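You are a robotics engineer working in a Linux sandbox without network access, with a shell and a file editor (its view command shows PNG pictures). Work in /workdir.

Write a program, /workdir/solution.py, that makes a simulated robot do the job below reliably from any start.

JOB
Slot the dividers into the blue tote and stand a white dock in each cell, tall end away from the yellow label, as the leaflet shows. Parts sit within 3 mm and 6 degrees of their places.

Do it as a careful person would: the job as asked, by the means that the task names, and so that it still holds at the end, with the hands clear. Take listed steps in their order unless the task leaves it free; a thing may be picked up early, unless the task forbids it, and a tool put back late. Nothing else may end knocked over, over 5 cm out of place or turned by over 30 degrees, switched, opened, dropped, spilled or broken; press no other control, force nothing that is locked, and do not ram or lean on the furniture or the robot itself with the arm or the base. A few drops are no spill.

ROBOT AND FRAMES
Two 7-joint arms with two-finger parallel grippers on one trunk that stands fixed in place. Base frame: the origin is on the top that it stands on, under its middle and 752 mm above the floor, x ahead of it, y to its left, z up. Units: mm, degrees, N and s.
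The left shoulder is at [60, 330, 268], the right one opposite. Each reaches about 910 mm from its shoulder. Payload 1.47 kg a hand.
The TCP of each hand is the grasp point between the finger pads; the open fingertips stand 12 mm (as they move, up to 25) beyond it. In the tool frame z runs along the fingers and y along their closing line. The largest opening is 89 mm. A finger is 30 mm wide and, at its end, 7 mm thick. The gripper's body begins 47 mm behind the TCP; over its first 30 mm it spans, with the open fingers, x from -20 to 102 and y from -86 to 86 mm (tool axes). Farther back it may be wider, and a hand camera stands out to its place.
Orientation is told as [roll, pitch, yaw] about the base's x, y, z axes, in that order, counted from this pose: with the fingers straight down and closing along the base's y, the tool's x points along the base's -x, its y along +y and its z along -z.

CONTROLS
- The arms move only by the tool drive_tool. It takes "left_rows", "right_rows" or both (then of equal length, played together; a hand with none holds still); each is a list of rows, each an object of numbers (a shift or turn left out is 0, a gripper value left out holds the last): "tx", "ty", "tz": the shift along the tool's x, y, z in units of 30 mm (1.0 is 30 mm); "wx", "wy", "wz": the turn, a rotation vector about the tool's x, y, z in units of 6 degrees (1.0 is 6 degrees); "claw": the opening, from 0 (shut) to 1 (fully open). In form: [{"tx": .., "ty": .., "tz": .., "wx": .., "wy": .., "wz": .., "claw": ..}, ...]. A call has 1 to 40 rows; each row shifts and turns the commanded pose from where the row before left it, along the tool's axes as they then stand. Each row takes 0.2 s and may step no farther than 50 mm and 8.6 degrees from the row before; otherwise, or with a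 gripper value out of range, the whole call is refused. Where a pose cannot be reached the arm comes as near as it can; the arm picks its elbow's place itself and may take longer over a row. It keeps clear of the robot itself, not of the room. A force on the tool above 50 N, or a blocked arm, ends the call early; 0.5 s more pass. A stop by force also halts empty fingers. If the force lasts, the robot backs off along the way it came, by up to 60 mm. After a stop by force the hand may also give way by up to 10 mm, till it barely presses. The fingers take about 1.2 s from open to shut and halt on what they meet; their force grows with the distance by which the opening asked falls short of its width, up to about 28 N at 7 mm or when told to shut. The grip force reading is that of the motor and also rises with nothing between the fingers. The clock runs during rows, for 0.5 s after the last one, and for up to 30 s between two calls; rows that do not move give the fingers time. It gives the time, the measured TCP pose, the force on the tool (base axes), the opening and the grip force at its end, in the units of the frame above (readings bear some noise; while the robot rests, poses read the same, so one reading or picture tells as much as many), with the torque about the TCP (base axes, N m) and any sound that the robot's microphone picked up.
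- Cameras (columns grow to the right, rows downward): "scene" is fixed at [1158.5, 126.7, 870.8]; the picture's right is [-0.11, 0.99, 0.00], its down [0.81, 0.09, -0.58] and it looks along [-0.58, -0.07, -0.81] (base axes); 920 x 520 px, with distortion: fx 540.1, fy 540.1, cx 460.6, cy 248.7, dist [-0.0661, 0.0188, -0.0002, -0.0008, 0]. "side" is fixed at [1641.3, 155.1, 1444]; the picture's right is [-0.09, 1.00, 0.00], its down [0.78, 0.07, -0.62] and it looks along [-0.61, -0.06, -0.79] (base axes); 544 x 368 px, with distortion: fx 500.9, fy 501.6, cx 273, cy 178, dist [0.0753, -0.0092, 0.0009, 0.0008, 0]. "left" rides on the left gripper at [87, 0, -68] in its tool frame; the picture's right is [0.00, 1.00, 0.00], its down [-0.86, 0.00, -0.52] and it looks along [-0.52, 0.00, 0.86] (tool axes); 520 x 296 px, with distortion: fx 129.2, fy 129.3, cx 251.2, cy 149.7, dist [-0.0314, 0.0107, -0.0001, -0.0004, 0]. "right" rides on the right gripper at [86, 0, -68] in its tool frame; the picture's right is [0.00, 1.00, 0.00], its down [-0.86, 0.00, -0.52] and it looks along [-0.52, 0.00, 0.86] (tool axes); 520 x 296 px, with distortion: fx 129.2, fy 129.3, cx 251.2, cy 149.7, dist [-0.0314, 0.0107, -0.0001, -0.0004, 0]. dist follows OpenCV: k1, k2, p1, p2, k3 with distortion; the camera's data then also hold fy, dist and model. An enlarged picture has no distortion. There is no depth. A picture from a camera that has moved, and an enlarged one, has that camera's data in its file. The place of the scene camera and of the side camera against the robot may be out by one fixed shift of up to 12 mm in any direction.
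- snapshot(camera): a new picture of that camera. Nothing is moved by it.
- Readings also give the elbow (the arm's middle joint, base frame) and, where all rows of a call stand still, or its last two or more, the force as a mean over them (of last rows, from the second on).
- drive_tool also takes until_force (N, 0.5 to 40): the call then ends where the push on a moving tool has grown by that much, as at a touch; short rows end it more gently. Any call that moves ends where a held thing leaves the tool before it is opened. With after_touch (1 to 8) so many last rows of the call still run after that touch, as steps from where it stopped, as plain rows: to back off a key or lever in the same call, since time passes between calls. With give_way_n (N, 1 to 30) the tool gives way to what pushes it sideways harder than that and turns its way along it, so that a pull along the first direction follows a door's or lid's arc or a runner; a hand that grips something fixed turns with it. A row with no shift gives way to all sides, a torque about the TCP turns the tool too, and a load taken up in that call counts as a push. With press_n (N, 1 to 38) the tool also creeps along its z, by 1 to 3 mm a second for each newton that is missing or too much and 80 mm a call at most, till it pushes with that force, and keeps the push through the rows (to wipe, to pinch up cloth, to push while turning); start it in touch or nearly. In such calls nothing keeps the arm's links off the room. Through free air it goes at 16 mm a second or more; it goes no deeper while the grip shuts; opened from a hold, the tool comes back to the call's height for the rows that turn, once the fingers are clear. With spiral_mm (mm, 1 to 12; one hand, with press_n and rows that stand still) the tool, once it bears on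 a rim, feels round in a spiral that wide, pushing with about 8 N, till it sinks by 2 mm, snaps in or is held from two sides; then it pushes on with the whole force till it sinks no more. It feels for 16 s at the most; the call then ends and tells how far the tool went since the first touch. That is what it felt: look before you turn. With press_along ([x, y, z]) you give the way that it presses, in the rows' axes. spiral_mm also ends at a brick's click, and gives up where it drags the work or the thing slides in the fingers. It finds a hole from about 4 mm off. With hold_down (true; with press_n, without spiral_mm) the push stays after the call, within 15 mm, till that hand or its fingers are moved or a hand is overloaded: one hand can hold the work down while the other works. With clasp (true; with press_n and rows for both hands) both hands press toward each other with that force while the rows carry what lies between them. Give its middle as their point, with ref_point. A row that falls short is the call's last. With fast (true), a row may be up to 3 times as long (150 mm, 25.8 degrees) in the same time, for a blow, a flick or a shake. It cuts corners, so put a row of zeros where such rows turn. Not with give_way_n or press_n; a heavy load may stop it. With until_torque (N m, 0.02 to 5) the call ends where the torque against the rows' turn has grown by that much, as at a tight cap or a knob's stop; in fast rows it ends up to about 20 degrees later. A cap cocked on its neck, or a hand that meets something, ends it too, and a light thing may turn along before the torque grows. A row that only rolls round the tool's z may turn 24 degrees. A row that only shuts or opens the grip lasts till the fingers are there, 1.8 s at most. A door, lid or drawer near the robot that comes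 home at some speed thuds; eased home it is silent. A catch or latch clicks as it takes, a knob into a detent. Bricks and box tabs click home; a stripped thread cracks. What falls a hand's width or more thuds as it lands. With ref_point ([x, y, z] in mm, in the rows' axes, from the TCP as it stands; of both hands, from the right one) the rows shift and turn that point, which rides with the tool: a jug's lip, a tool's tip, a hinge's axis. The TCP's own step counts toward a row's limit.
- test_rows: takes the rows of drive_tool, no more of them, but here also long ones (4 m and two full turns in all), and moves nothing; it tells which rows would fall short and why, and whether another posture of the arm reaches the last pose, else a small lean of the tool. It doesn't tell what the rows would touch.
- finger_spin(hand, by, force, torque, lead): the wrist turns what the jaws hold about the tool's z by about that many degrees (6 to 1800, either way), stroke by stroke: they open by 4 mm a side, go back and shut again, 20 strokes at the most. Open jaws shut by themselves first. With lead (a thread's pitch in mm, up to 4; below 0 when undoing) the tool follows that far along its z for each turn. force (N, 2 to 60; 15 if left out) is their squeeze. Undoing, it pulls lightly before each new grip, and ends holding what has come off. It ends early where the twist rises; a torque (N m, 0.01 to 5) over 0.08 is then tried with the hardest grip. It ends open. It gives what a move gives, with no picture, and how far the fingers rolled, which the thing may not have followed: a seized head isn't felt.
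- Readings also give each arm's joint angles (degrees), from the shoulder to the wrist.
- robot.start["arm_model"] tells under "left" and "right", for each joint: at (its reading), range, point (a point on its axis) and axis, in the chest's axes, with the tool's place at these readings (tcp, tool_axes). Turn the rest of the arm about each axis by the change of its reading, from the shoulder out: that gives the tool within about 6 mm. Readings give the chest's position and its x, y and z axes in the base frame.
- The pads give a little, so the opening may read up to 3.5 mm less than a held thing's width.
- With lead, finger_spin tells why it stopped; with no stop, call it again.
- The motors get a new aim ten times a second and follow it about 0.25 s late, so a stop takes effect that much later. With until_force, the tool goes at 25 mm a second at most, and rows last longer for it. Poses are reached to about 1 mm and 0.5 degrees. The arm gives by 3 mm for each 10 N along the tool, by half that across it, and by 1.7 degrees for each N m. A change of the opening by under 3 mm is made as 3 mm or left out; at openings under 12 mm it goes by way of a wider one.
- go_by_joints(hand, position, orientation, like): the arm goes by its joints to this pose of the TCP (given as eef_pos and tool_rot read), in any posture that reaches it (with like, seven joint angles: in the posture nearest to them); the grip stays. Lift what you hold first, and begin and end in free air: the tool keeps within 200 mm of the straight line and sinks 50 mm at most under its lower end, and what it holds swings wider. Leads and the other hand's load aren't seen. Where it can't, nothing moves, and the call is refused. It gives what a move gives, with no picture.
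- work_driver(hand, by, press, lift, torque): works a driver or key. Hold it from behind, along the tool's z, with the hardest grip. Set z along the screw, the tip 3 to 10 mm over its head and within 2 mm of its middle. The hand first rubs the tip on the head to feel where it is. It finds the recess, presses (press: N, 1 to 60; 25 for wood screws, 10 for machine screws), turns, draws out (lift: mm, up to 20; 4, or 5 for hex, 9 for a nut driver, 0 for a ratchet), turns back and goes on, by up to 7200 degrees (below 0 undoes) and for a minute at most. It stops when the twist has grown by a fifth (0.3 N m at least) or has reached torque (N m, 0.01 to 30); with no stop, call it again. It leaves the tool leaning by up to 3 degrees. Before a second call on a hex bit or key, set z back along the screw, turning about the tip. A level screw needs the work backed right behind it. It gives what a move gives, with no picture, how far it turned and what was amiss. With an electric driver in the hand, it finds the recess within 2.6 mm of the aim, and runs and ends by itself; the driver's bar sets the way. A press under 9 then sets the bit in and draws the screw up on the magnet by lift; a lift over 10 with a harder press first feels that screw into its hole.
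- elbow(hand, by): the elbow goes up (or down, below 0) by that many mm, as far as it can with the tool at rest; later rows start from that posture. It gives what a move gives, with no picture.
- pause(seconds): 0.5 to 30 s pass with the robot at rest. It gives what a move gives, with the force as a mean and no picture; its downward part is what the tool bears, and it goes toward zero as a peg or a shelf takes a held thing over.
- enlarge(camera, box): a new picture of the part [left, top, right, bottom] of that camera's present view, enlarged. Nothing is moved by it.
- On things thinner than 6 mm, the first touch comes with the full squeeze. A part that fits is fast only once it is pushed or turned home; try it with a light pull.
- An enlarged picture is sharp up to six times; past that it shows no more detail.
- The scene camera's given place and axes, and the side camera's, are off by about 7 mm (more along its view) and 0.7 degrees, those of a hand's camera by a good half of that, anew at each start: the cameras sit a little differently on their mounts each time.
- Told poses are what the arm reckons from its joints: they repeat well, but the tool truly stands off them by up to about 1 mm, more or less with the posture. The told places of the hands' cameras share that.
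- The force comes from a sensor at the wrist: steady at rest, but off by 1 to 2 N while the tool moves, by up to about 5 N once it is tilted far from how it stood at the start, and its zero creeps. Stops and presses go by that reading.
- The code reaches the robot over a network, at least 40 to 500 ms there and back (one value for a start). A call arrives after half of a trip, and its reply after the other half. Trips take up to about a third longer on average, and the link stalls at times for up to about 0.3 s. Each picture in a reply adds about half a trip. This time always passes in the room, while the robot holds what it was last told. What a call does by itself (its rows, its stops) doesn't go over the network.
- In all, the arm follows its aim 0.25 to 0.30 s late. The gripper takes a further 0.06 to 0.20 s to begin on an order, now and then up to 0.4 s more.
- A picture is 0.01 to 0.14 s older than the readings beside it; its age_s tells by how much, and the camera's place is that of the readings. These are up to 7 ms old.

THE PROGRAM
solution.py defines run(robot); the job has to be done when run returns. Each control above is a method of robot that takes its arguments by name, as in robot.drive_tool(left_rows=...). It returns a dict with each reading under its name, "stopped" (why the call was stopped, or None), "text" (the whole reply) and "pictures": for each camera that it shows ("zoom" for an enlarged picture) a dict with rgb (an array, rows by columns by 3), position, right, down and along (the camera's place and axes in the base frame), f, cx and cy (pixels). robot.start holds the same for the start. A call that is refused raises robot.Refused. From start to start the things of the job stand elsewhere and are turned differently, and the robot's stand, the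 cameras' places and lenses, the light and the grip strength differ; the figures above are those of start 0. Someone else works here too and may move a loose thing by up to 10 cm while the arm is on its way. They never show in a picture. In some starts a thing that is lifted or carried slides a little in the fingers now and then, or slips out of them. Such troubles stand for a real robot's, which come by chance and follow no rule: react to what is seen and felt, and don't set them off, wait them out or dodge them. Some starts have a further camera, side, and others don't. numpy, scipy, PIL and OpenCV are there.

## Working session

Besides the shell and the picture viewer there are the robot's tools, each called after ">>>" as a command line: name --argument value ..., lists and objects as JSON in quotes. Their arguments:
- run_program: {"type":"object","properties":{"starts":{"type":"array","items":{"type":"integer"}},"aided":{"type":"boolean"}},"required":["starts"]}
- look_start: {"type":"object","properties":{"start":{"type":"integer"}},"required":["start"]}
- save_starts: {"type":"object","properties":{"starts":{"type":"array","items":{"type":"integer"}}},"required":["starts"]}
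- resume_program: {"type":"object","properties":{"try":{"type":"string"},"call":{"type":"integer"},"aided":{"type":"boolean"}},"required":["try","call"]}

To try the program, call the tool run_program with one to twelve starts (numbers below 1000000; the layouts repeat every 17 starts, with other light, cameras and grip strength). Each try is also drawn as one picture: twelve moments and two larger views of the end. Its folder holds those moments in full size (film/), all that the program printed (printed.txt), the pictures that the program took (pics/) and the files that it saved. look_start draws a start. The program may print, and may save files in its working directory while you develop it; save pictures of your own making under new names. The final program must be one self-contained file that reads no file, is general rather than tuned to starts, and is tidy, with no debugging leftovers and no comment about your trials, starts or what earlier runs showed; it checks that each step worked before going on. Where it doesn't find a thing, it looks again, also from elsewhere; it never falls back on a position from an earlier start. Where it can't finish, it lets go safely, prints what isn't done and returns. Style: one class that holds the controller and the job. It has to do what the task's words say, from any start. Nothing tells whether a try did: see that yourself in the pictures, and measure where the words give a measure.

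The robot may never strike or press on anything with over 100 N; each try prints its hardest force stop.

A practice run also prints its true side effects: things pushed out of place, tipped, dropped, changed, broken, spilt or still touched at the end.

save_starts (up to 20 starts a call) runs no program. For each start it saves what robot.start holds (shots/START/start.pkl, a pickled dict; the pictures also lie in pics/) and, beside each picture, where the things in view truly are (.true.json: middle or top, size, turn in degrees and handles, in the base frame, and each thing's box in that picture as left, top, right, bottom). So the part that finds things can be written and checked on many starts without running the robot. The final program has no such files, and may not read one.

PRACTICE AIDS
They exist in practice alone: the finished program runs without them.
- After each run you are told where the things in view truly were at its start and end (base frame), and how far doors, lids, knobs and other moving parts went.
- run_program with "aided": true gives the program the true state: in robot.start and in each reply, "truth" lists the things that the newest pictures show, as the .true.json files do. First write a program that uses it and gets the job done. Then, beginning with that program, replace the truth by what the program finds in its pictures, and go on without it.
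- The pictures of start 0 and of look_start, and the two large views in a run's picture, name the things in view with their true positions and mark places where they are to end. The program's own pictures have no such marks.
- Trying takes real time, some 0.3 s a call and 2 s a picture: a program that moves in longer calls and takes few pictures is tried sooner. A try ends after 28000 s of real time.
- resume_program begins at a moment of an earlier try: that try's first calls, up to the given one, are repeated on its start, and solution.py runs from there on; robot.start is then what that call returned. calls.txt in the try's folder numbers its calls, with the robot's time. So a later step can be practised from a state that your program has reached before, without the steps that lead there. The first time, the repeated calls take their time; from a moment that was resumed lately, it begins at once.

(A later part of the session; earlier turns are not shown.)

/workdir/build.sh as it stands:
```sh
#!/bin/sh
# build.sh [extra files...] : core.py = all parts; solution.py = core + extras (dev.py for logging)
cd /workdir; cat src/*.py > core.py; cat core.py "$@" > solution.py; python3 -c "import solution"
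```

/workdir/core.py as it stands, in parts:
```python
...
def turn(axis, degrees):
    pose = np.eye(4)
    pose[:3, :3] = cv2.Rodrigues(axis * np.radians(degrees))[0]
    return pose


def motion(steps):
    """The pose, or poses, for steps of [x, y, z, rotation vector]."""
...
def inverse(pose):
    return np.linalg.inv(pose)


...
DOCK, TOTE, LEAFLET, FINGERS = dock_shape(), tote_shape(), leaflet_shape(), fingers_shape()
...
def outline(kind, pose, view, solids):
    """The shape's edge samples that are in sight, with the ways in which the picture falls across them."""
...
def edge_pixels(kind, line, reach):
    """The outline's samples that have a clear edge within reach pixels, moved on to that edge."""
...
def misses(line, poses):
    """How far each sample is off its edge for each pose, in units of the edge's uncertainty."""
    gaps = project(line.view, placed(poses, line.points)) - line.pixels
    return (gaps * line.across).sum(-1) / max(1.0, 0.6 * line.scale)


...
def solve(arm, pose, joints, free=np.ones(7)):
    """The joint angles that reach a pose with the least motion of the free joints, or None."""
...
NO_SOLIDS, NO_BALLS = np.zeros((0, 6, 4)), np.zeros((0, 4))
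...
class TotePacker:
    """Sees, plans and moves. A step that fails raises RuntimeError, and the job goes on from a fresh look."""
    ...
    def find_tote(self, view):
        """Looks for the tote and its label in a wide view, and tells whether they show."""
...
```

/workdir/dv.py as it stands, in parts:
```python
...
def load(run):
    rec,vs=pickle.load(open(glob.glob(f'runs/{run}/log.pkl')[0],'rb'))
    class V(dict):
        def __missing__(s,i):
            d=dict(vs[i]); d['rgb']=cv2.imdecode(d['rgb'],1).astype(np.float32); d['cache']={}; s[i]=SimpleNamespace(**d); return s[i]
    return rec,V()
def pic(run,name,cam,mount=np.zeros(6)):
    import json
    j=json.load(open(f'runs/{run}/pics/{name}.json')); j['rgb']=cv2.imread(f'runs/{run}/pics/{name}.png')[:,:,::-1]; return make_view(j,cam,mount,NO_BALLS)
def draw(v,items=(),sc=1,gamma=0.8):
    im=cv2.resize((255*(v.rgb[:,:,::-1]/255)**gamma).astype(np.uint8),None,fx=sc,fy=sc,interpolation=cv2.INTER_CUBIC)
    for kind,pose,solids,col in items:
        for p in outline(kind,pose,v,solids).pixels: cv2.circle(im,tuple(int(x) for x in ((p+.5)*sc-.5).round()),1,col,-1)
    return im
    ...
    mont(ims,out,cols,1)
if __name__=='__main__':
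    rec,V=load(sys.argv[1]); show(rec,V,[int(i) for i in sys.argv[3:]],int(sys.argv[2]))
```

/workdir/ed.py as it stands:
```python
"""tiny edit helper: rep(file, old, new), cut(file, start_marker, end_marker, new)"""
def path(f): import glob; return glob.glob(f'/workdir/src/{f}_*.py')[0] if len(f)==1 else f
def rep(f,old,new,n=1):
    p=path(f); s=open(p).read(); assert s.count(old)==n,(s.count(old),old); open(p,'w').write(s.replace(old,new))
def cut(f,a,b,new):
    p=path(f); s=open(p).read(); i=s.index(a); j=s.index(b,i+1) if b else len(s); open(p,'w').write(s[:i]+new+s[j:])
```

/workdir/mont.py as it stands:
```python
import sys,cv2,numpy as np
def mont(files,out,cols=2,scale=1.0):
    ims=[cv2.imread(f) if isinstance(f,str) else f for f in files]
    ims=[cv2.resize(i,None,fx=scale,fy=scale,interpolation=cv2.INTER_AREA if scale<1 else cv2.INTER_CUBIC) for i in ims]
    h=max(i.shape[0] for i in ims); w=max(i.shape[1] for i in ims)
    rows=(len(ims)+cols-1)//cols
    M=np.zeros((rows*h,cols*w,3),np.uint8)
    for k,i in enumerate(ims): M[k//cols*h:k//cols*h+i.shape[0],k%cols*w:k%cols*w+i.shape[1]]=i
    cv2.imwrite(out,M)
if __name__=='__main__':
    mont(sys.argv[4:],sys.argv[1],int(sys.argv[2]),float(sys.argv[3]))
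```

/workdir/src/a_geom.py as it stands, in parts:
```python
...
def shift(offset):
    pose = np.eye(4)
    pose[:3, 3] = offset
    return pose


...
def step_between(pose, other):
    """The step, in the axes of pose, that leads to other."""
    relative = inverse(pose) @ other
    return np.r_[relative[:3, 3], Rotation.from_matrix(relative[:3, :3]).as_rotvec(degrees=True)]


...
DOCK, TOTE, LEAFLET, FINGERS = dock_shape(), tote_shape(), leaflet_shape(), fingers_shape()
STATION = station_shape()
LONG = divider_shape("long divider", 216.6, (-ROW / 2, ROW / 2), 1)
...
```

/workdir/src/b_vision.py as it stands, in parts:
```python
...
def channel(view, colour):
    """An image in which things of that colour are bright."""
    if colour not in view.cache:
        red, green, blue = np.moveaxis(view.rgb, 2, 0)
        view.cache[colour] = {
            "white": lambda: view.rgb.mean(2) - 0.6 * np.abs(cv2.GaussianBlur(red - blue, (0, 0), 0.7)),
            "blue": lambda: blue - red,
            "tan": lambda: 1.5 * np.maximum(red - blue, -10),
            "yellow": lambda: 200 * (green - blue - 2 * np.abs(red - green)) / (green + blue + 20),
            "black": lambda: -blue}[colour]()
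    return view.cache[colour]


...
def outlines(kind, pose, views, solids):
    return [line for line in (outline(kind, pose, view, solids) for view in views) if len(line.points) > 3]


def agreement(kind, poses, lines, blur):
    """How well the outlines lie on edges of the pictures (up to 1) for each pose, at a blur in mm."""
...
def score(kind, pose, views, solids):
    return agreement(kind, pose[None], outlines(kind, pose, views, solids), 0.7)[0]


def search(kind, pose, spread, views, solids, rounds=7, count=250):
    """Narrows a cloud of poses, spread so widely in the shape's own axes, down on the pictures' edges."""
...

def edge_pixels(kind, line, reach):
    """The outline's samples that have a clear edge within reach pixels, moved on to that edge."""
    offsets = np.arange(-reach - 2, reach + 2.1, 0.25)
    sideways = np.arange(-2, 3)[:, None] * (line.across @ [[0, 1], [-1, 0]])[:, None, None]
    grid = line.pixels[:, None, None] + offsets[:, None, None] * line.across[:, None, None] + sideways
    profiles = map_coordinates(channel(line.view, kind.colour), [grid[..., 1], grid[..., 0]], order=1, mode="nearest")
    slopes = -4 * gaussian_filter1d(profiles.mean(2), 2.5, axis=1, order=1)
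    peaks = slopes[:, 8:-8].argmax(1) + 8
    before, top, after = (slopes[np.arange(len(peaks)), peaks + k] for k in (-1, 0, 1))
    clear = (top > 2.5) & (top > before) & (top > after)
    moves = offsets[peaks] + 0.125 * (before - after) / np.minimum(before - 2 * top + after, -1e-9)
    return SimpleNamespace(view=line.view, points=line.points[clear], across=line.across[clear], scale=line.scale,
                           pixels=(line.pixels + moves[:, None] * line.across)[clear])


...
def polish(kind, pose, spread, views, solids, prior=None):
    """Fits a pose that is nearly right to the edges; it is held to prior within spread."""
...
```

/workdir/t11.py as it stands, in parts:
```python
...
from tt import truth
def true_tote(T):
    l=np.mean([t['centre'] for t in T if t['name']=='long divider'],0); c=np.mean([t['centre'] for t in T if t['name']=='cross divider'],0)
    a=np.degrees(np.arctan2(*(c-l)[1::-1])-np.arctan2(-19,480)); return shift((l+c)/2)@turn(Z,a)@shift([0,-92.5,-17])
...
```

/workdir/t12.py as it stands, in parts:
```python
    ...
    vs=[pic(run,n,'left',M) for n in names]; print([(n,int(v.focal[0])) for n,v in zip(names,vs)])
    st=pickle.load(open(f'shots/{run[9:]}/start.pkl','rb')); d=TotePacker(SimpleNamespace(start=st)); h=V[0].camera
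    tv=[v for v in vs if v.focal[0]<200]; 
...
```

```bash
cd /workdir && ls runs/015_start10 && head -12 runs/015_start10/log.txt | cut -c1-330; echo; head -16 runs/015_start2/log.txt | cut -c1-330; echo; head -10 runs/015_start1/log.txt | cut -c1-400; grep -h "^TOTE" runs/015_*/log.txt | cut -c1-100
```

```text
calls.txt
film
film.png
log.pkl
log.txt
pics
printed.txt
solution.py
  like off 7 [ 18.2  -1.7   0.  136.3  -0.   45.4 -30.7] [-11.9   0.1  11.8  -0.1   0.8   0.   -0.6]
    anchor left fingers [  3.   -1.8 -10.7   0.   -0.   -0. ] 0.55 [0]
  like off 11 [ 19.5   1.3   0.  132.8  -0.   45.9 150.6] [-12.6  -0.   12.6   0.2  -0.4  -0.3   0.3]
    anchor left fingers [-3.9 -1.3  2.5 -0.1  0.   0.1] 0.74 [1]
    anchor right fingers [-6.8  2.   3.3 -0.   0.   0. ] 0.78 [2]
    anchor scene station [ 13.9 -52.8  22.3  -0.7   0.1   0.6] 0.39 [3]
    anchor side station [-18.3 -30.9 -24.4  -0.9   0.3   0.8] 0.47 [4]
TOTE [493.1 189.1 -20.   -0.   -0.   41.5] leaflet [ 18.1 205.5  -9.   -0.    0.    5.7] {'scene': array([-31.1,   3.4, -34.9,  -0.1,  -0.9,   0. ]), 'right': array([2. , 4.1, 6.3, 0. , 0. , 0. ]), 'left': array([-3.1,  5. , -6.6, -0. ,  0. ,  0.2]), 'side': array([ 0.7,  9.2, 15.1, -0.4, -1.2,  0.1])}
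SURVEY 23 [-250.   10.    0.] (False,) real 30
SURVEY 31 [250.  10.  -0.] (False,) real 58
SURVEY 39 [   0. -110.   -0.] (False,) real 104
SURVEY 48 [  0. 130.  -0.] (False,) real 126

  like off 4 [ 28.3  -2.7  18.1  81.3  -8.  103.7 -25.5] [-11.9  -0.5  11.1   0.3   0.8  -0.4  -0.7]
    anchor left fingers [ 1.  -1.1 -2.4 -0.1  0.   0.1] 0.65 [0]
    anchor left fingers [ 0.5 -0.2 -0.4 -0.1  0.   0.1] 0.75 [1]
    anchor right fingers [ 7.7  2.2 -4.7 -0.1 -0.   0. ] 0.71 [2]
    anchor scene station [ -0.1  44.4 -12.8   0.   -0.3   0. ] 0.63 [3]
    anchor side station [-11.3  29.2   1.   -0.3  -0.    0.2] 0.67 [4]
TOTE [544.1 289.7   0.7  -0.   -0.   46.7] leaflet [-11.4 206.1  -9.    0.   -0.    0.3] {'scene': array([38.4, -9.8, 23.3, -0.2,  0.1, -0.1]), 'right': array([ 2.2, -4.2, -8. , -0. ,  0. ,  0.1]), 'left': array([-1.3,  0.2, -3.1,  0. ,  0.1,  0.2]), 'side': array([ 31.6, -22.3,  15.8,  -0.2,  -0.3,   0. ])}
SURVEY 22 [-250.   10.    0.] (False,) real 36
  adopt long divider 0.68 [-238.5   63.4   17.     0.    -0.     0. ] ERR [ 1.5  2.1 -0.3] yaw -0.3 tilt 0/0
  adopt long divider 0.67 [-238.3  101.4   17.    -0.    -0.     0.1] ERR [ 1.2  1.2 -0.3] yaw -0.2 tilt 0/0
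  other long divider 0.53 [-198.1  100.6   18.7    0.     0.3    0.3]
  other long divider 0.53 [-207.4  101.4   17.    -0.     0.     0.1]
SURVEY 30 [250.  10.   0.] (False,) real 78
  adopt cross divider 0.64 [240.9  63.3  17.    0.   -0.    0.3] ERR [ 0.5  1.6 -0.2] yaw 0.0 tilt 0/180
SURVEY 39 [   0. -110.    0.] (False,) real 105
SURVEY 47 [  0. 130.   0.] (False,) real 125

    anchor left fingers [-4.4 -4.3  1.8 -0.  -0.   0. ] 0.52 [0]
    anchor left fingers [ 0.2  0.1 -0.  -0.1 -0.   0.1] 0.73 [1]
    anchor right fingers [ 2.5  2.3 -3.8  0.  -0.  -0.1] 0.78 [2]
    anchor scene station [  0.7 -18.5 -14.4  -0.1   0.3   1.4] 0.55 [3]
    anchor side station [  9.6   9.1 -11.5   0.   -0.3  -0.2] 0.60 [4]
TOTE [529.2 225.1   7.9  -0.    0.   44.6] leaflet [ 27.2 206.   -9.   -0.   -0.    3.7] {'scene': array([ 2.5, 18.7,  5.7,  0.3, -1.2, -0.8]), 'right': array([ 2.3, -0.2, -4.5, -0. , -0. , -0.1]), 'left': array([-4.2,  2.7,  3.7, -0. ,  0.1,  0.1]), 'side': array([ 4. ,  2.7,  5.5, -0.3,  0.3, -0.1])}
SURVEY 23 [-250.   10.    0.] (False,) real 28
  adopt long divider 0.69 [-239.    64.5   17.    -0.    -0.    -0.1] ERR [ 1.4  0.4 -0.1] yaw 0.5 tilt 0/0
  adopt long divider 0.69 [-238.8  140.4   17.     0.    -0.    -0.1] ERR [ 1.4  0.7 -0.1] yaw 0.5 tilt 0/0
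  adopt dock 0.68 [-320.3 -123.1   22.5   -1.2    3.1   47.6] ERR [ 2.1  0.1 -1.5] yaw 1.2 tilt 3/0
TOTE [529.2 225.1   7.9  -0.    0.   44.6] leaflet [ 27.2 206.   -9.   -0.   -0.    3.7] {'scene': a
TOTE [493.1 189.1 -20.   -0.   -0.   41.5] leaflet [ 18.1 205.5  -9.   -0.    0.    5.7] {'scene': a
TOTE [591.1 191.9   5.1   0.   -0.   46.7] leaflet [ 67.2 208.1  -9.   -0.    0.   -3.7] {'scene': a
TOTE [557.8 219.8   8.2  -0.   -0.   44.6] leaflet [ 70.3 185.5  -9.    0.    0.    1.8] {'scene': a
TOTE [544.1 289.7   0.7  -0.   -0.   46.7] leaflet [-11.4 206.1  -9.    0.   -0.    0.3] {'scene': a
TOTE [ 501.3 -195.3   -0.3   -0.     0.    -0. ] leaflet [ 11.2 194.1  -9.   -0.   -0.    1.2] {'sce
TOTE [562.8 214.5   7.7  -0.    0.   49.6] leaflet [ 58.7 202.6  -9.   -0.   -0.   -6.2] {'scene': a
TOTE [584.6 133.1   3.5   0.   -0.   38. ] leaflet [-46.9 211.   -9.   -0.   -0.   -7.1] {'scene': a
TOTE [560.9 154.1   1.1  -0.    0.   41.7] leaflet [ 36.9 190.8  -9.   -0.   -0.   -1.4] {'scene': a
TOTE [571.4 257.8   2.    0.   -0.   49.8] leaflet [ 39.  191.4  -9.   -0.   -0.    3.2] {'scene': a
TOTE [610.2 170.3   3.8  -0.    0.   47.9] leaflet [ 47.7 207.   -9.   -0.   -0.   -9.3] {'scene': a
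TOTE [533.3  39.2   8.1  -0.    0.   88.6] leaflet [-20.1 199.2  -9.   -0.   -0.    4.3] {'scene': a
```

```bash
cd /workdir && rm -f v/a.png && cat > t16.py <<'EOF'
from dv import *
import os
ims=[]
for run in ('015_start10','015_start2','015_start1'):
    rec,V=load(run); F=rec[0]['tote']; M=step_between(V[1].told,V[1].pose)
    names=sorted((n[:-4] for n in os.listdir(f'runs/{run}/pics') if n.endswith('zoom.png')),key=lambda n:int(n.split('_')[0]))[:4]
    vs=[v for v in (pic(run,n,'left',M) for n in names) if v.focal[0]<250]
    v=pic(run,'003_scene','scene'); d=SimpleNamespace(); TotePacker.find_tote(d,v); print(run,'first guess',step_between(F,d.tote),[score(TOTE,F,[v],NO_SOLIDS) for v in vs])
    ims+=[draw(v,[(TOTE,F,NO_SOLIDS,(0,0,255)),(TOTE,d.tote,NO_SOLIDS,(0,255,0))]) for v in vs]
mont(ims,'v/a.png',2,1)
EOF
python3 t16.py
```

```text
015_start10 first guess [-20.   21.7  10.1  -0.   -0.   -0.4] [np.float64(0.3764235524683552), np.float64(0.287955513769657)]
015_start2 first guess [-19.1 -22.4  -8.8   0.    0.   -0.3] [np.float64(0.5518314150944809), np.float64(0.5689463118048186)]
015_start1 first guess [-19.3  14.4 -11.3   0.   -0.   -1.2] [np.float64(0.7181926391988974), np.float64(0.7526437144639192)]
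```

View /workdir/v/a.png

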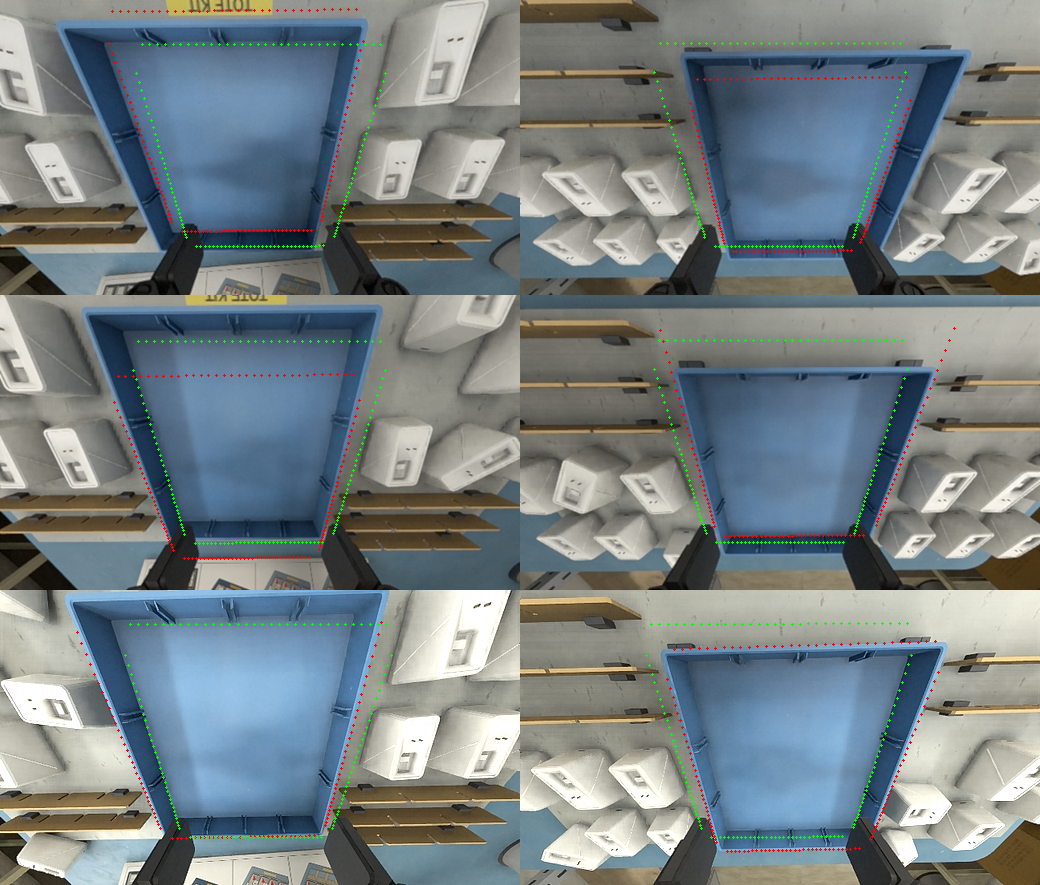

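```bash
cd /workdir && cat > t17.py <<'EOF'
from dv import *
import os
for run in sorted(os.path.basename(p) for p in glob.glob('runs/015_*')):
    rec,V=load(run); F=rec[0]['tote']; h=V[0].camera; k=1 if V[1].camera==h else 0; M=step_between(V[k].told,V[k].pose)
    names=sorted((n[:-4] for n in os.listdir(f'runs/{run}/pics') if n.endswith('zoom.png')),key=lambda n:int(n.split('_')[0]))[:4]
    vs=[v for v in (pic(run,n,h,M) for n in names) if v.focal[0]<250][:2]
    v=pic(run,'003_scene','scene'); d=SimpleNamespace(); TotePacker.find_tote(d,v); t=time.time()
    a=search(TOTE,d.tote,[20,20,7,0,0,1],vs[:1],NO_SOLIDS,10,4000); b=search(TOTE,a,[20,20,7,0,0,1],vs,NO_SOLIDS,10,4000); c=polish(TOTE,b,[3,3,3,0,0,1],vs,NO_SOLIDS)
    T=np.array([t['centre'] for t in rec[-1]['truth'] if 'divider' in t['name']]); T=T.mean(0) if len(T)==5 else np.zeros(3)
    print(run[4:],step_between(c,d.tote)[[0,1,2,5]],step_between(c,a)[[0,1,2,5]],step_between(c,F)[[0,1,2,5]],'true',step_between(c,shift(T-21*Z))[:3],['%.2f'%score(TOTE,c,[v],NO_SOLIDS) for v in vs],'%.1f'%(time.time()-t))
EOF
python3 t17.py; grep -A14 "PICK" runs/015_start1/log.txt | sed -n '75,125p' | cut -c1-170 | sed 's/  */ /g'
```

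```text
start1 [-19.1  14.4 -11.3  -1.2] [ 0.3 23.8  0.5 -0.3] [ 0.2 -0.   0.   0.1] true [-0.1 -2.4  0.1] ['0.72', '0.75'] 0.7
start10 [-19.8  16.9   9.3  -0.3] [-0.6 -1.2 -2.1 -0. ] [ 0.3 -4.8 -0.8  0.1] true [-34.7 103.5  23.2] ['0.55', '0.31'] 0.7
 anchor scene tote [ 0.4 0.9 -0.3 -0.1 0. 0.1] 0.45 [168]
 fit 163 line_up long divider 0.50 moved [-2.9 1.1 -6.2 0.1 0.4 0. ] ERR [ 1.6 4.4 -8.5] yaw -0.1 tilt 0/0
 anchor scene tote [ 0.5 0.9 -0.4 -0.1 0.1 0.1] 0.45 [171]
 fit 164 line_up long divider 0.52 moved [ 0. 0.3 -0.3 0.2 -0.1 0.2] ERR [ 1.4 4.1 -8.4] yaw 0.6 tilt 0/0
 stop 410 drive_tool stopped in row 10 (left hand): the force on the tool changed [ 0.1 -0.3 0.4]
 lower False [ 0.2 -0. 44.2] opening 2.4 [ 0.1 -0.1 0.5]
 anchor scene tote [ 0.4 0.9 -0.3 -0.1 0. 0.1] 0.44 [174]
 fit 165 line_up long divider 0.51 moved [ 0.2 -0.1 1.4 0.1 -2.8 -0. ] ERR [ 1.5 4.2 -9.3] yaw -0.1 tilt 3/3
 anchor scene tote [ 0. 0.8 -0.1 -0.1 -0. 0. ] 0.42 [177]
 fit 166 line_up long divider 0.54 moved [ 0.4 -0.1 0.3 0.1 -0. 0. ] ERR [ 1.9 4.2 -8. ] yaw 0.5 tilt 0/0
 anchor scene tote [ 0.1 0.9 -0.1 -0.1 -0. 0. ] 0.43 [180]
 fit 167 line_up long divider 0.52 moved [-0. -0.2 -0.3 -0. -0. 0. ] ERR [ 1.4 4.6 -8.2] yaw 0.5 tilt 0/0
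--
PICK 475 long divider left cost -2.0 0.0 0.0 [-242.2 101.9 17. -0. 0. -0.1] -> [ 0. 0. 21. 90.] lean 0 w 2.4 t 511.6 real 637
 fit 190 pick long divider 0.64 alt 0.64 moved [-0.2 0.6 0. 0. -0. -0.1] ERR [ 0.4 1. -0.1] yaw 0.5 tilt 0/0
 opening 2.4
 anchor scene tote [ 0.6 1. -0.5 -0.1 0.1 0.1] 0.44 [207]
 fit 191 line_up long divider 0.47 moved [ 0.6 -0.5 -0.8 -0.2 0.3 0. ] ERR [0.7 2.3 0.2] yaw 0.6 tilt 1/0
 anchor scene tote [-0. 0.8 -0.1 -0.1 -0. 0. ] 0.42 [210]
 fit 192 line_up long divider 0.48 moved [ 0.6 0.2 0.1 -0.1 -0.1 -0.1] ERR [0.6 2.2 0. ] yaw 0.6 tilt 0/0
 lower True [ 0.3 -0.3 -0.3] opening 2.4 [-0.9 0.7 3.3]
 fit 193 put long divider 0.58 alt 0.58 moved [-1.1 -0.5 -0. 0. 0. -0.1] ERR [ 0.7 1.7 -0.1] yaw 0.4 tilt 0/0
PICK 502 long divider left cost -2.0 0.0 0.0 [-239. 64.5 17. -0. -0. -0.1] -> [-51.4 0. 21. 90. ] lean 0 w 2.4 t 548.6 real 674
 like off 503 [ 28.3 -3.2 -0.5 138.6 0.2 44.8 27.2] [-10.9 -0. 10.9 -0.1 0.9 0. -0.6]
 fit 194 pick long divider 0.66 alt 0.66 moved [ 0.4 0.5 0. 0. 0. -0. ] ERR [ 1.8 1. -0.1] yaw 0.5 tilt 0/0
 opening 2.4
 anchor scene tote [ 0. 0.9 -0.1 -0.1 -0. 0. ] 0.41 [217]
 fit 195 line_up long divider 0.53 moved [ 0.6 0.5 -0.6 0.3 0.6 0.2] ERR [ 0.3 3. -0.8] yaw 0.7 tilt 1/0
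 anchor scene tote [ 0. 0.9 -0.1 -0.1 -0. 0. ] 0.41 [220]
 fit 196 line_up long divider 0.52 moved [-0. -0.1 0.3 0.1 -0. 0. ] ERR [ 0.4 3. -0.5] yaw 0.7 tilt 0/1
 stop 524 drive_tool stopped in row 16 (left hand): the force on the tool changed [-1.2 -0.1 0.6]
 lower True [ 0.3 0.1 -0.2] opening 2.4 [-1.2 -0.1 0.6]
 anchor scene tote [ 0. 0.8 -0.1 -0.1 -0. 0.1] 0.45 [223]
 fit 197 put long divider 0.59 alt 0.59 moved [-0.9 -0.4 -0. 0. 0. -0.2] ERR [ 0.2 2.3 -0.1] yaw 0.4 tilt 0/0
PICK 530 cross divider left cost -2.0 7.1 0.0 [240.7 101.2 17. 0. 0. -0. ] -> [ 0. 36.7 21. -0. ] lean 0 w 2.4 t 589.3 real 723
 fit 198 pick cross divider 0.60 alt 0.60 moved [ 0.3 -0.6 -0. -0. -0. -0.1] ERR [ 0.9 2. -0.1] yaw 0.5 tilt 0/180
 opening 2.4
 fit 199 line_up cross divider 0.41 moved [-1. 0.7 0. 0.2 -0.5 0. ] ERR [ 0.8 2.9 -0.4] yaw 0.6 tilt 1/180
 fit 200 line_up cross divider 0.40 moved [-0.2 0.4 0.1 0.2 -0. 0. ] ERR [ 0.2 2.3 -0.7] yaw 0.7 tilt 0/180
 stop 551 drive_tool stopped in row 15 (left hand): the force on the tool changed [-0.6 1. 1.5]
 lower True [-0.8 0.1 -0.4] opening 2.4 [-0.6 1. 1.5]
 anchor scene tote [-0.3 0.8 0.1 -0.2 -0. 0. ] 0.43 [233]
 fit 201 put cross divider 0.65 alt 0.65 moved [ 2. -0.5 -0. 0. -0. -0. ] ERR [ 2.5 2.2 -0.1] yaw 0.5 tilt 0/180
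PICK 557 cross divider left cost -2.0 11.4 0.3 [241.2 63.3 17. 0. 0. 0. ] -> [ -0. -36.7 21. -0. ] lean 0 w 2.4 t 627.5 real 769
 fit 202 pick cross divider 0.60 alt 0.60 moved [-0.2 -0.8 -0. -0. -0. -0.1] ERR [ 1.3 1.4 -0.1] yaw 0.5 tilt 0/180
 opening 2.4
 anchor scene tote [-0.5 0.7 0.3 -0.2 0. 0. ] 0.43 [237]
 fit 203 line_up cross divider 0.38 moved [-0.5 1.1 0.8 0.2 0.4 0.2] ERR [1.2 2.2 0.2] yaw 0.1 tilt 0/179
 fit 204 line_up cross divider 0.41 moved [-0.2 -0.2 0.2 0.1 -0.2 -0. ] ERR [ 1.6 2.6 -0.6] yaw 0.7 tilt 0/180
 lower True [ 0.5 -0.5 -0.1] opening 2.4 [-0.2 0.2 2.6]
 anchor scene tote [-1.5 0.5 1.2 -0.3 0.1 0. ] 0.43 [243]Traceback (most recent call last):
  File "/workdir/t17.py", line 7, in <module>
    v=pic(run,'003_scene','scene'); d=SimpleNamespace(); TotePacker.find_tote(d,v); t=time.time()
  File "/workdir/dv.py", line 15, in pic
    j=json.load(open(f'runs/{run}/pics/{name}.json')); j['rgb']=cv2.imread(f'runs/{run}/pics/{name}.png')[:,:,::-1]; return make_view(j,cam,mount,NO_BALLS)
                ~~~~^^^^^^^^^^^^^^^^^^^^^^^^^^^^^^^^
FileNotFoundError: [Errno 2] No such file or directory: 'runs/015_start11/pics/003_scene.json'
```

```bash
cd /workdir && cat >> dv.py <<'EOF'
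def true_tote(rec):
    T=np.array([t['centre'] for t in rec[0]['truth'] if 'divider' in t['name']]); A=np.array([[-240,64],[-240,102],[-240,140],[240,64],[240,102.]])
    a,b=(A-A.mean(0))@[1,1j],(T[:,:2]-T[:,:2].mean(0))@[1,1j]; F=turn(Z,np.degrees(np.angle((b*a.conj()).sum()))); F[:3,3]=T.mean(0)-F[:3,:3]@np.r_[A.mean(0),17]; return F
def names(run,suffix):
    import os
    return sorted((n[:-4] for n in os.listdir(f'runs/{run}/pics') if n.endswith(suffix+'.png')),key=lambda n:int(n.split('_')[0]))
def runs(prefix): return sorted((p[5:] for p in glob.glob(f'runs/{prefix}_*')),key=lambda p:int(p.split('start')[1]))
EOF
python3 - <<'EOF'
import re
s=open('/workdir/dv.py').read(); i=s.index("if __name__"); j=s.index("def true_tote"); open('/workdir/dv.py','w').write(s[:i]+s[j:]+s[i:j])
EOF
cat > t18.py <<'EOF'
from dv import *
import core
def bundle(items,tote,mount,spread,w=0.2,fw=3):
    step=np.r_[mount,np.zeros(6)]; stiff=np.maximum(spread,.01)**-2.
    for reach in (4,3,2,1,1):
        lines=[]
        for kind,pose,v in items:
            v.pose=v.told@motion(step[:6]); P=tote@motion(step[6:]) if kind is TOTE else pose
            l=outline(kind,P,v,NO_SOLIDS); lines.append(edge_pixels(kind,l,max(1.5,reach*l.scale*(1 if kind is TOTE else .5))))
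        for _ in range(5):
            S=step+.01*np.eye(13,12,-1); E=[]
            for (kind,pose,v),l in zip(items,lines):
                P=tote@motion(S[:,6:]) if kind is TOTE else pose
                E.append(misses(l,v.pose@inverse(v.told@motion(S[:,:6]))@P)*(1 if kind is TOTE else fw))
            r=[np.sqrt(np.median(e[0]**2)) for e in E]; E=np.hstack(E); rates=(E[1:]-E[0])/.01; W=w*rates/(1+E[0]**2)
            step-=np.linalg.solve(W@rates.T+np.diag(stiff),W@E[0]+stiff*step)
    return step,np.round(r,2).tolist()
for run in runs('015'):
    rec,V=load(run); F=rec[0]['tote']; G=true_tote(rec); h=V[0].camera; k=1 if V[1].camera==h else 0; M=step_between(V[k].told,V[k].pose)
    vs=[v for v in (pic(run,n,h,M) for n in names(run,'zoom')[:4]) if v.focal[0]<250][:2]
    st=pickle.load(open(f'shots/{run[9:]}/start.pkl','rb')); d=TotePacker(SimpleNamespace(start=st))
    items=[(FINGERS,V[k].told@inverse(d.on_tool[h]),V[k])]+[(TOTE,None,v) for v in vs]
    s,r=bundle(items,G,M,np.r_[4,4,4,.4,.4,.4,15,15,15,0,0,5],1)
    print(run[4:],h,'old',np.round(step_between(G,F)[[0,1,2,5]],2).tolist(),'new',np.round(s[[6,7,8,11]],2).tolist(),'mount',np.round(s[:6],2).tolist(),r)
EOF
python3 t18.py
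```

```text
start1 left old [0.68, 1.67, -0.08, 0.34] new [0.42, 1.81, -0.25, 0.2] mount [-4.45, 2.27, 3.74, -0.08, 0.14, 0.23] [0.24, 0.12, 0.12]
start2 left old [-0.37, 40.45, -0.28, -0.0] new [-0.51, 0.73, 0.29, -0.25] mount [-0.63, 1.17, -3.31, 0.39, -0.13, 0.29] [0.27, 0.21, 0.12]
start3 right old [1.28, -0.33, -0.28, -0.0] new [-0.14, 0.13, 0.43, 0.44] mount [2.14, -3.31, -3.24, -0.31, -0.27, -0.38] [0.24, 0.13, 0.16]
start4 left old [0.49, 0.5, 1.69, -0.17] new [0.56, 0.54, 0.96, -0.04] mount [-0.83, 0.82, 3.91, -0.06, -0.18, -0.14] [0.16, 0.15, 0.15]
start5 left old [-1.19, 1.39, -0.51, -0.05] new [-1.48, 0.43, -0.25, -0.3] mount [0.73, -2.87, 0.97, -0.38, 0.06, 0.34] [0.09, 0.16, 0.09]
start6 left old [-0.63, 1.16, 1.05, 0.07] new [-0.61, 0.11, 1.18, -0.29] mount [2.76, -3.27, 0.46, -0.32, -0.35, 0.17] [0.3, 0.18, 0.14]
start7 left old [0.54, 1.12, 1.97, 0.04] new [0.27, 0.3, 1.55, 0.1] mount [-1.03, -3.01, 4.4, -0.38, -0.08, -0.15] [0.43, 0.16, 0.24]
start8 left old [0.46, -0.25, 0.8, -0.07] new [0.34, -0.4, 1.08, -0.26] mount [2.27, 5.33, -12.32, -0.03, -0.04, 0.21] [0.18, 0.1, 0.17]
start9 left old [0.16, -0.78, 1.08, -0.32] new [0.35, -0.09, 1.14, -0.42] mount [-4.0, -0.61, -5.6, -0.34, -0.09, 0.01] [0.51, 0.16, 0.17]
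start10 left old [-12.16, -13.63, -28.01, 0.58] new [0.36, -0.47, 0.58, 0.06] mount [-2.31, 4.84, -6.06, -0.12, -0.19, 0.57] [0.16, 0.11, 0.11]
start11 left old [-0.19, 0.25, 1.14, -0.31] new [-0.35, 0.36, 1.04, -0.08] mount [4.08, 1.79, 3.59, -0.02, 0.34, -0.13] [0.22, 0.19, 0.15]
start12 left old [0.99, 0.51, 1.23, 0.01] new [0.7, 0.5, 0.66, -0.05] mount [-3.59, 1.94, 0.54, 0.01, 0.35, 0.45] [0.14, 0.1, 0.12]
```

```bash
cd /workdir && rm -f v/a.png && cat > t19.py <<'EOF'
from dv import *
rec,V=load('015_start1'); F=rec[0]['tote']; G=true_tote(rec)
r=rec[196]
ims=[draw(V[3],[(STATION,F,NO_SOLIDS,(0,0,255))]),draw(V[r['views'][1]],[(TOTE,F,NO_SOLIDS,(0,0,255)),(LONG,r['out'],NO_SOLIDS,(0,255,0))])]
mont(ims,'v/a.png',1,1)
EOF
python3 t19.py
```

```text
(no output)
```

View /workdir/v/a.png

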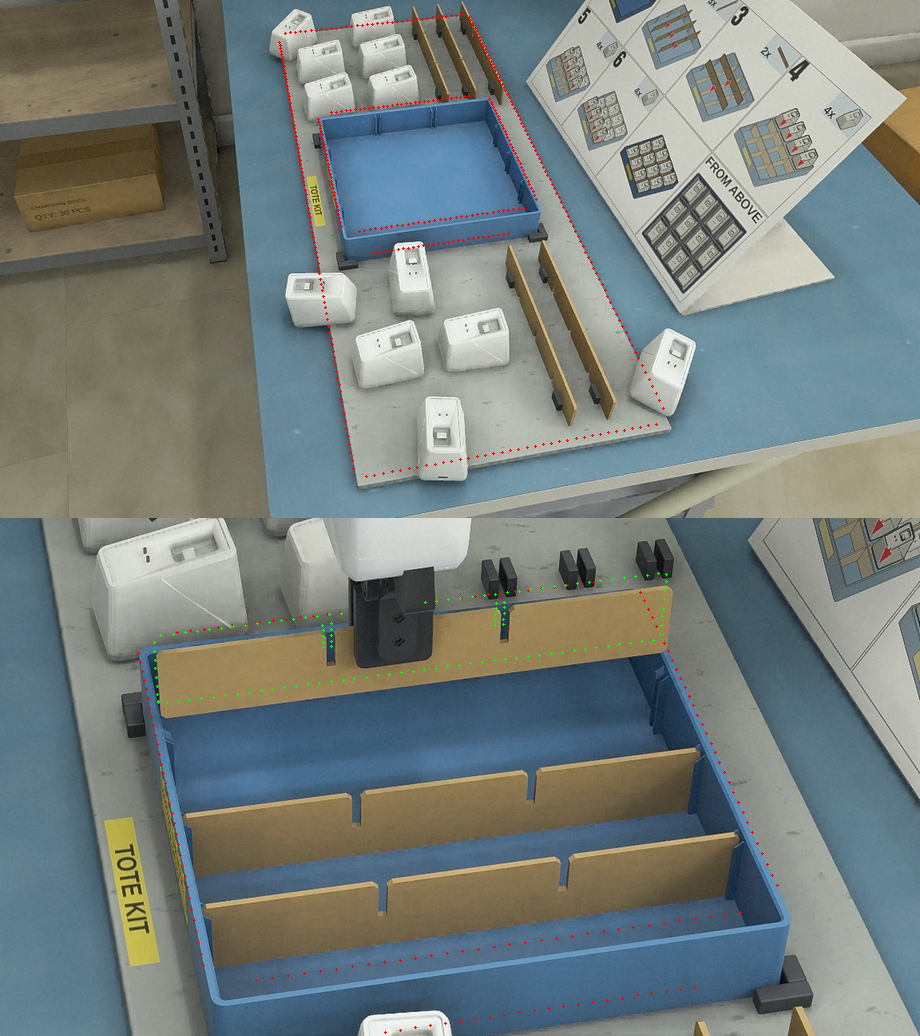

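```bash
cd /workdir && cat t11.py; cat > e2.py <<'EOF'
from ed import *
rep('b','def edge_pixels','''def locate(kind, pose, spread, views):
    """Like search, for a spread so wide that the edges half fit in several places."""
    poses = pose @ motion(np.random.default_rng(0).uniform(-2.5, 2.5, (12000, 6)) * spread)
    fits = agreement(kind, poses, outlines(kind, pose, views, NO_SOLIDS), 4)
    poses = [search(kind, guess, np.divide(spread, [4, 4, 2, 1, 1, 1]), views, NO_SOLIDS, 9)
             for guess in poses[np.argsort(-fits)[:12]]]
    return max(poses, key=lambda pose: score(kind, pose, views, NO_SOLIDS))


def edge_pixels''')
rep('b','"blue": lambda: blue - red,','"blue": lambda: 0.5 * (blue - red),')
EOF
python3 e2.py; ./build.sh dev.py; cat > t17.py <<'EOF'
from dv import *
for run in runs('015'):
    rec,V=load(run); G=true_tote(rec); h=V[0].camera; k=1 if V[1].camera==h else 0; M=step_between(V[k].told,V[k].pose)
    vs=[v for v in (pic(run,n,h,M) for n in names(run,'zoom')[:4]) if v.focal[0]<250][:2]
    v=pic(run,names(run,'scene')[1],'scene'); d=SimpleNamespace(); TotePacker.find_tote(d,v); t=time.time(); d.tote[2,3]=4
    a=locate(TOTE,d.tote,[20,20,7,0,0,1],vs[1:]); b=locate(TOTE,a,[20,20,7,0,0,1],vs); c=polish(TOTE,b,[3,3,3,0,0,1],vs,NO_SOLIDS)
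    print(run[4:],*[step_between(G,p)[[0,1,2,5]] for p in (d.tote,a,c)],['%.2f'%score(TOTE,c,[v],NO_SOLIDS) for v in vs],'%.1f'%(time.time()-t))
EOF
python3 t17.py
```

```text
from sim import *
import os
from tt import truth
def true_tote(T):
    l=np.mean([t['centre'] for t in T if t['name']=='long divider'],0); c=np.mean([t['centre'] for t in T if t['name']=='cross divider'],0)
    a=np.degrees(np.arctan2(*(c-l)[1::-1])-np.arctan2(-19,480)); return shift((l+c)/2)@turn(Z,a)@shift([0,-92.5,-17])
ids=sorted((int(d) for d in os.listdir('shots')),key=lambda i:(i%17,i))
for i in ids[int(sys.argv[1])*19:][:19]:
    d=Dry(i); d.tote=F=true_tote(truth(i)); out=[]
    for c in d.fixed_cameras:
        TotePacker.calibrate_fixed(d,c); v=d.view(c); v.pose=v.told@motion(d.mounts[c])
        try: TotePacker.find_leaflet(d,[v]); lf='%s %.2f'%(step_between(F,d.leaflet)[[0,1,5]].round(),score(LEAFLET,d.leaflet,[v],NO_SOLIDS))
        except RuntimeError: lf='none'
        out.append('%.2f %.2f %s |'%(score(STATION,F,[v],NO_SOLIDS),score(TOTE,F,[v],NO_SOLIDS),lf))
    print(i%17,i,*out,d.mounts['scene'])
start1 [-19.4  16.   -4.   -0.9] [0.3 1.7 0.2 0.3] [ 0.5  1.7 -0.1  0.3] ['0.63', '0.67'] 0.7
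start2 [-20.4  18.2   3.   -0.3] [-0.3  0.3  1.   0.1] [-0.4  1.  -0.  -0.1] ['0.63', '0.57'] 0.6
start3 [-5.9  3.5  4.  -0.1] [0.7 0.5 1.1 0.2] [-0.2  0.1  0.8  0.1] ['0.58', '0.63'] 0.7
start4 [ 6.7 11.5 -2.   0.1] [ 1.2  0.8  2.2 -0.2] [ 0.5  0.6  1.9 -0.1] ['0.55', '0.62'] 0.6
start5 [-1.2  1.3  0.   0.4] [-1.6  1.4 -0.3 -0.1] [-1.5  1.4 -0.5 -0.1] ['0.45', '0.62'] 0.6
start6 [12.3 -0.2  4.  -0.2] [-0.6  1.   1.7  0.1] [-0.6  1.2  1.1  0.1] ['0.45', '0.67'] 0.7
start7 [-27.1  25.6   4.    0.1] [1.  1.1 1.9 0.1] [ 0.2  1.1  1.8 -0. ] ['0.53', '0.58'] 0.6
start8 [ -9.  -10.9   1.    0.2] [ 0.4 -0.6  1.2  0. ] [ 0.3 -0.4  0.8 -0.1] ['0.56', '0.62'] 0.7
start9 [-15.6   7.7  -3.   -0.3] [ 0.3  0.6  1.4 -0.3] [ 0.4 -0.1  1.6 -0.2] ['0.55', '0.56'] 0.7
start10 [-33.4   7.9  -4.    0.3] [0.3 0.3 0.9 0.6] [ 0.4 -0.3  1.1  0.6] ['0.56', '0.60'] 0.6
start11 [ 1.  -7.7  0.  -0.4] [-0.6  0.2  1.3 -0.4] [-0.3  0.3  0.8 -0.3] ['0.55', '0.63'] 0.7
start12 [-3.8  2.1 -3.   0.1] [-0.1  0.6  1.2  0. ] [0.8 0.5 1.  0. ] ['0.59', '0.59'] 0.6
```

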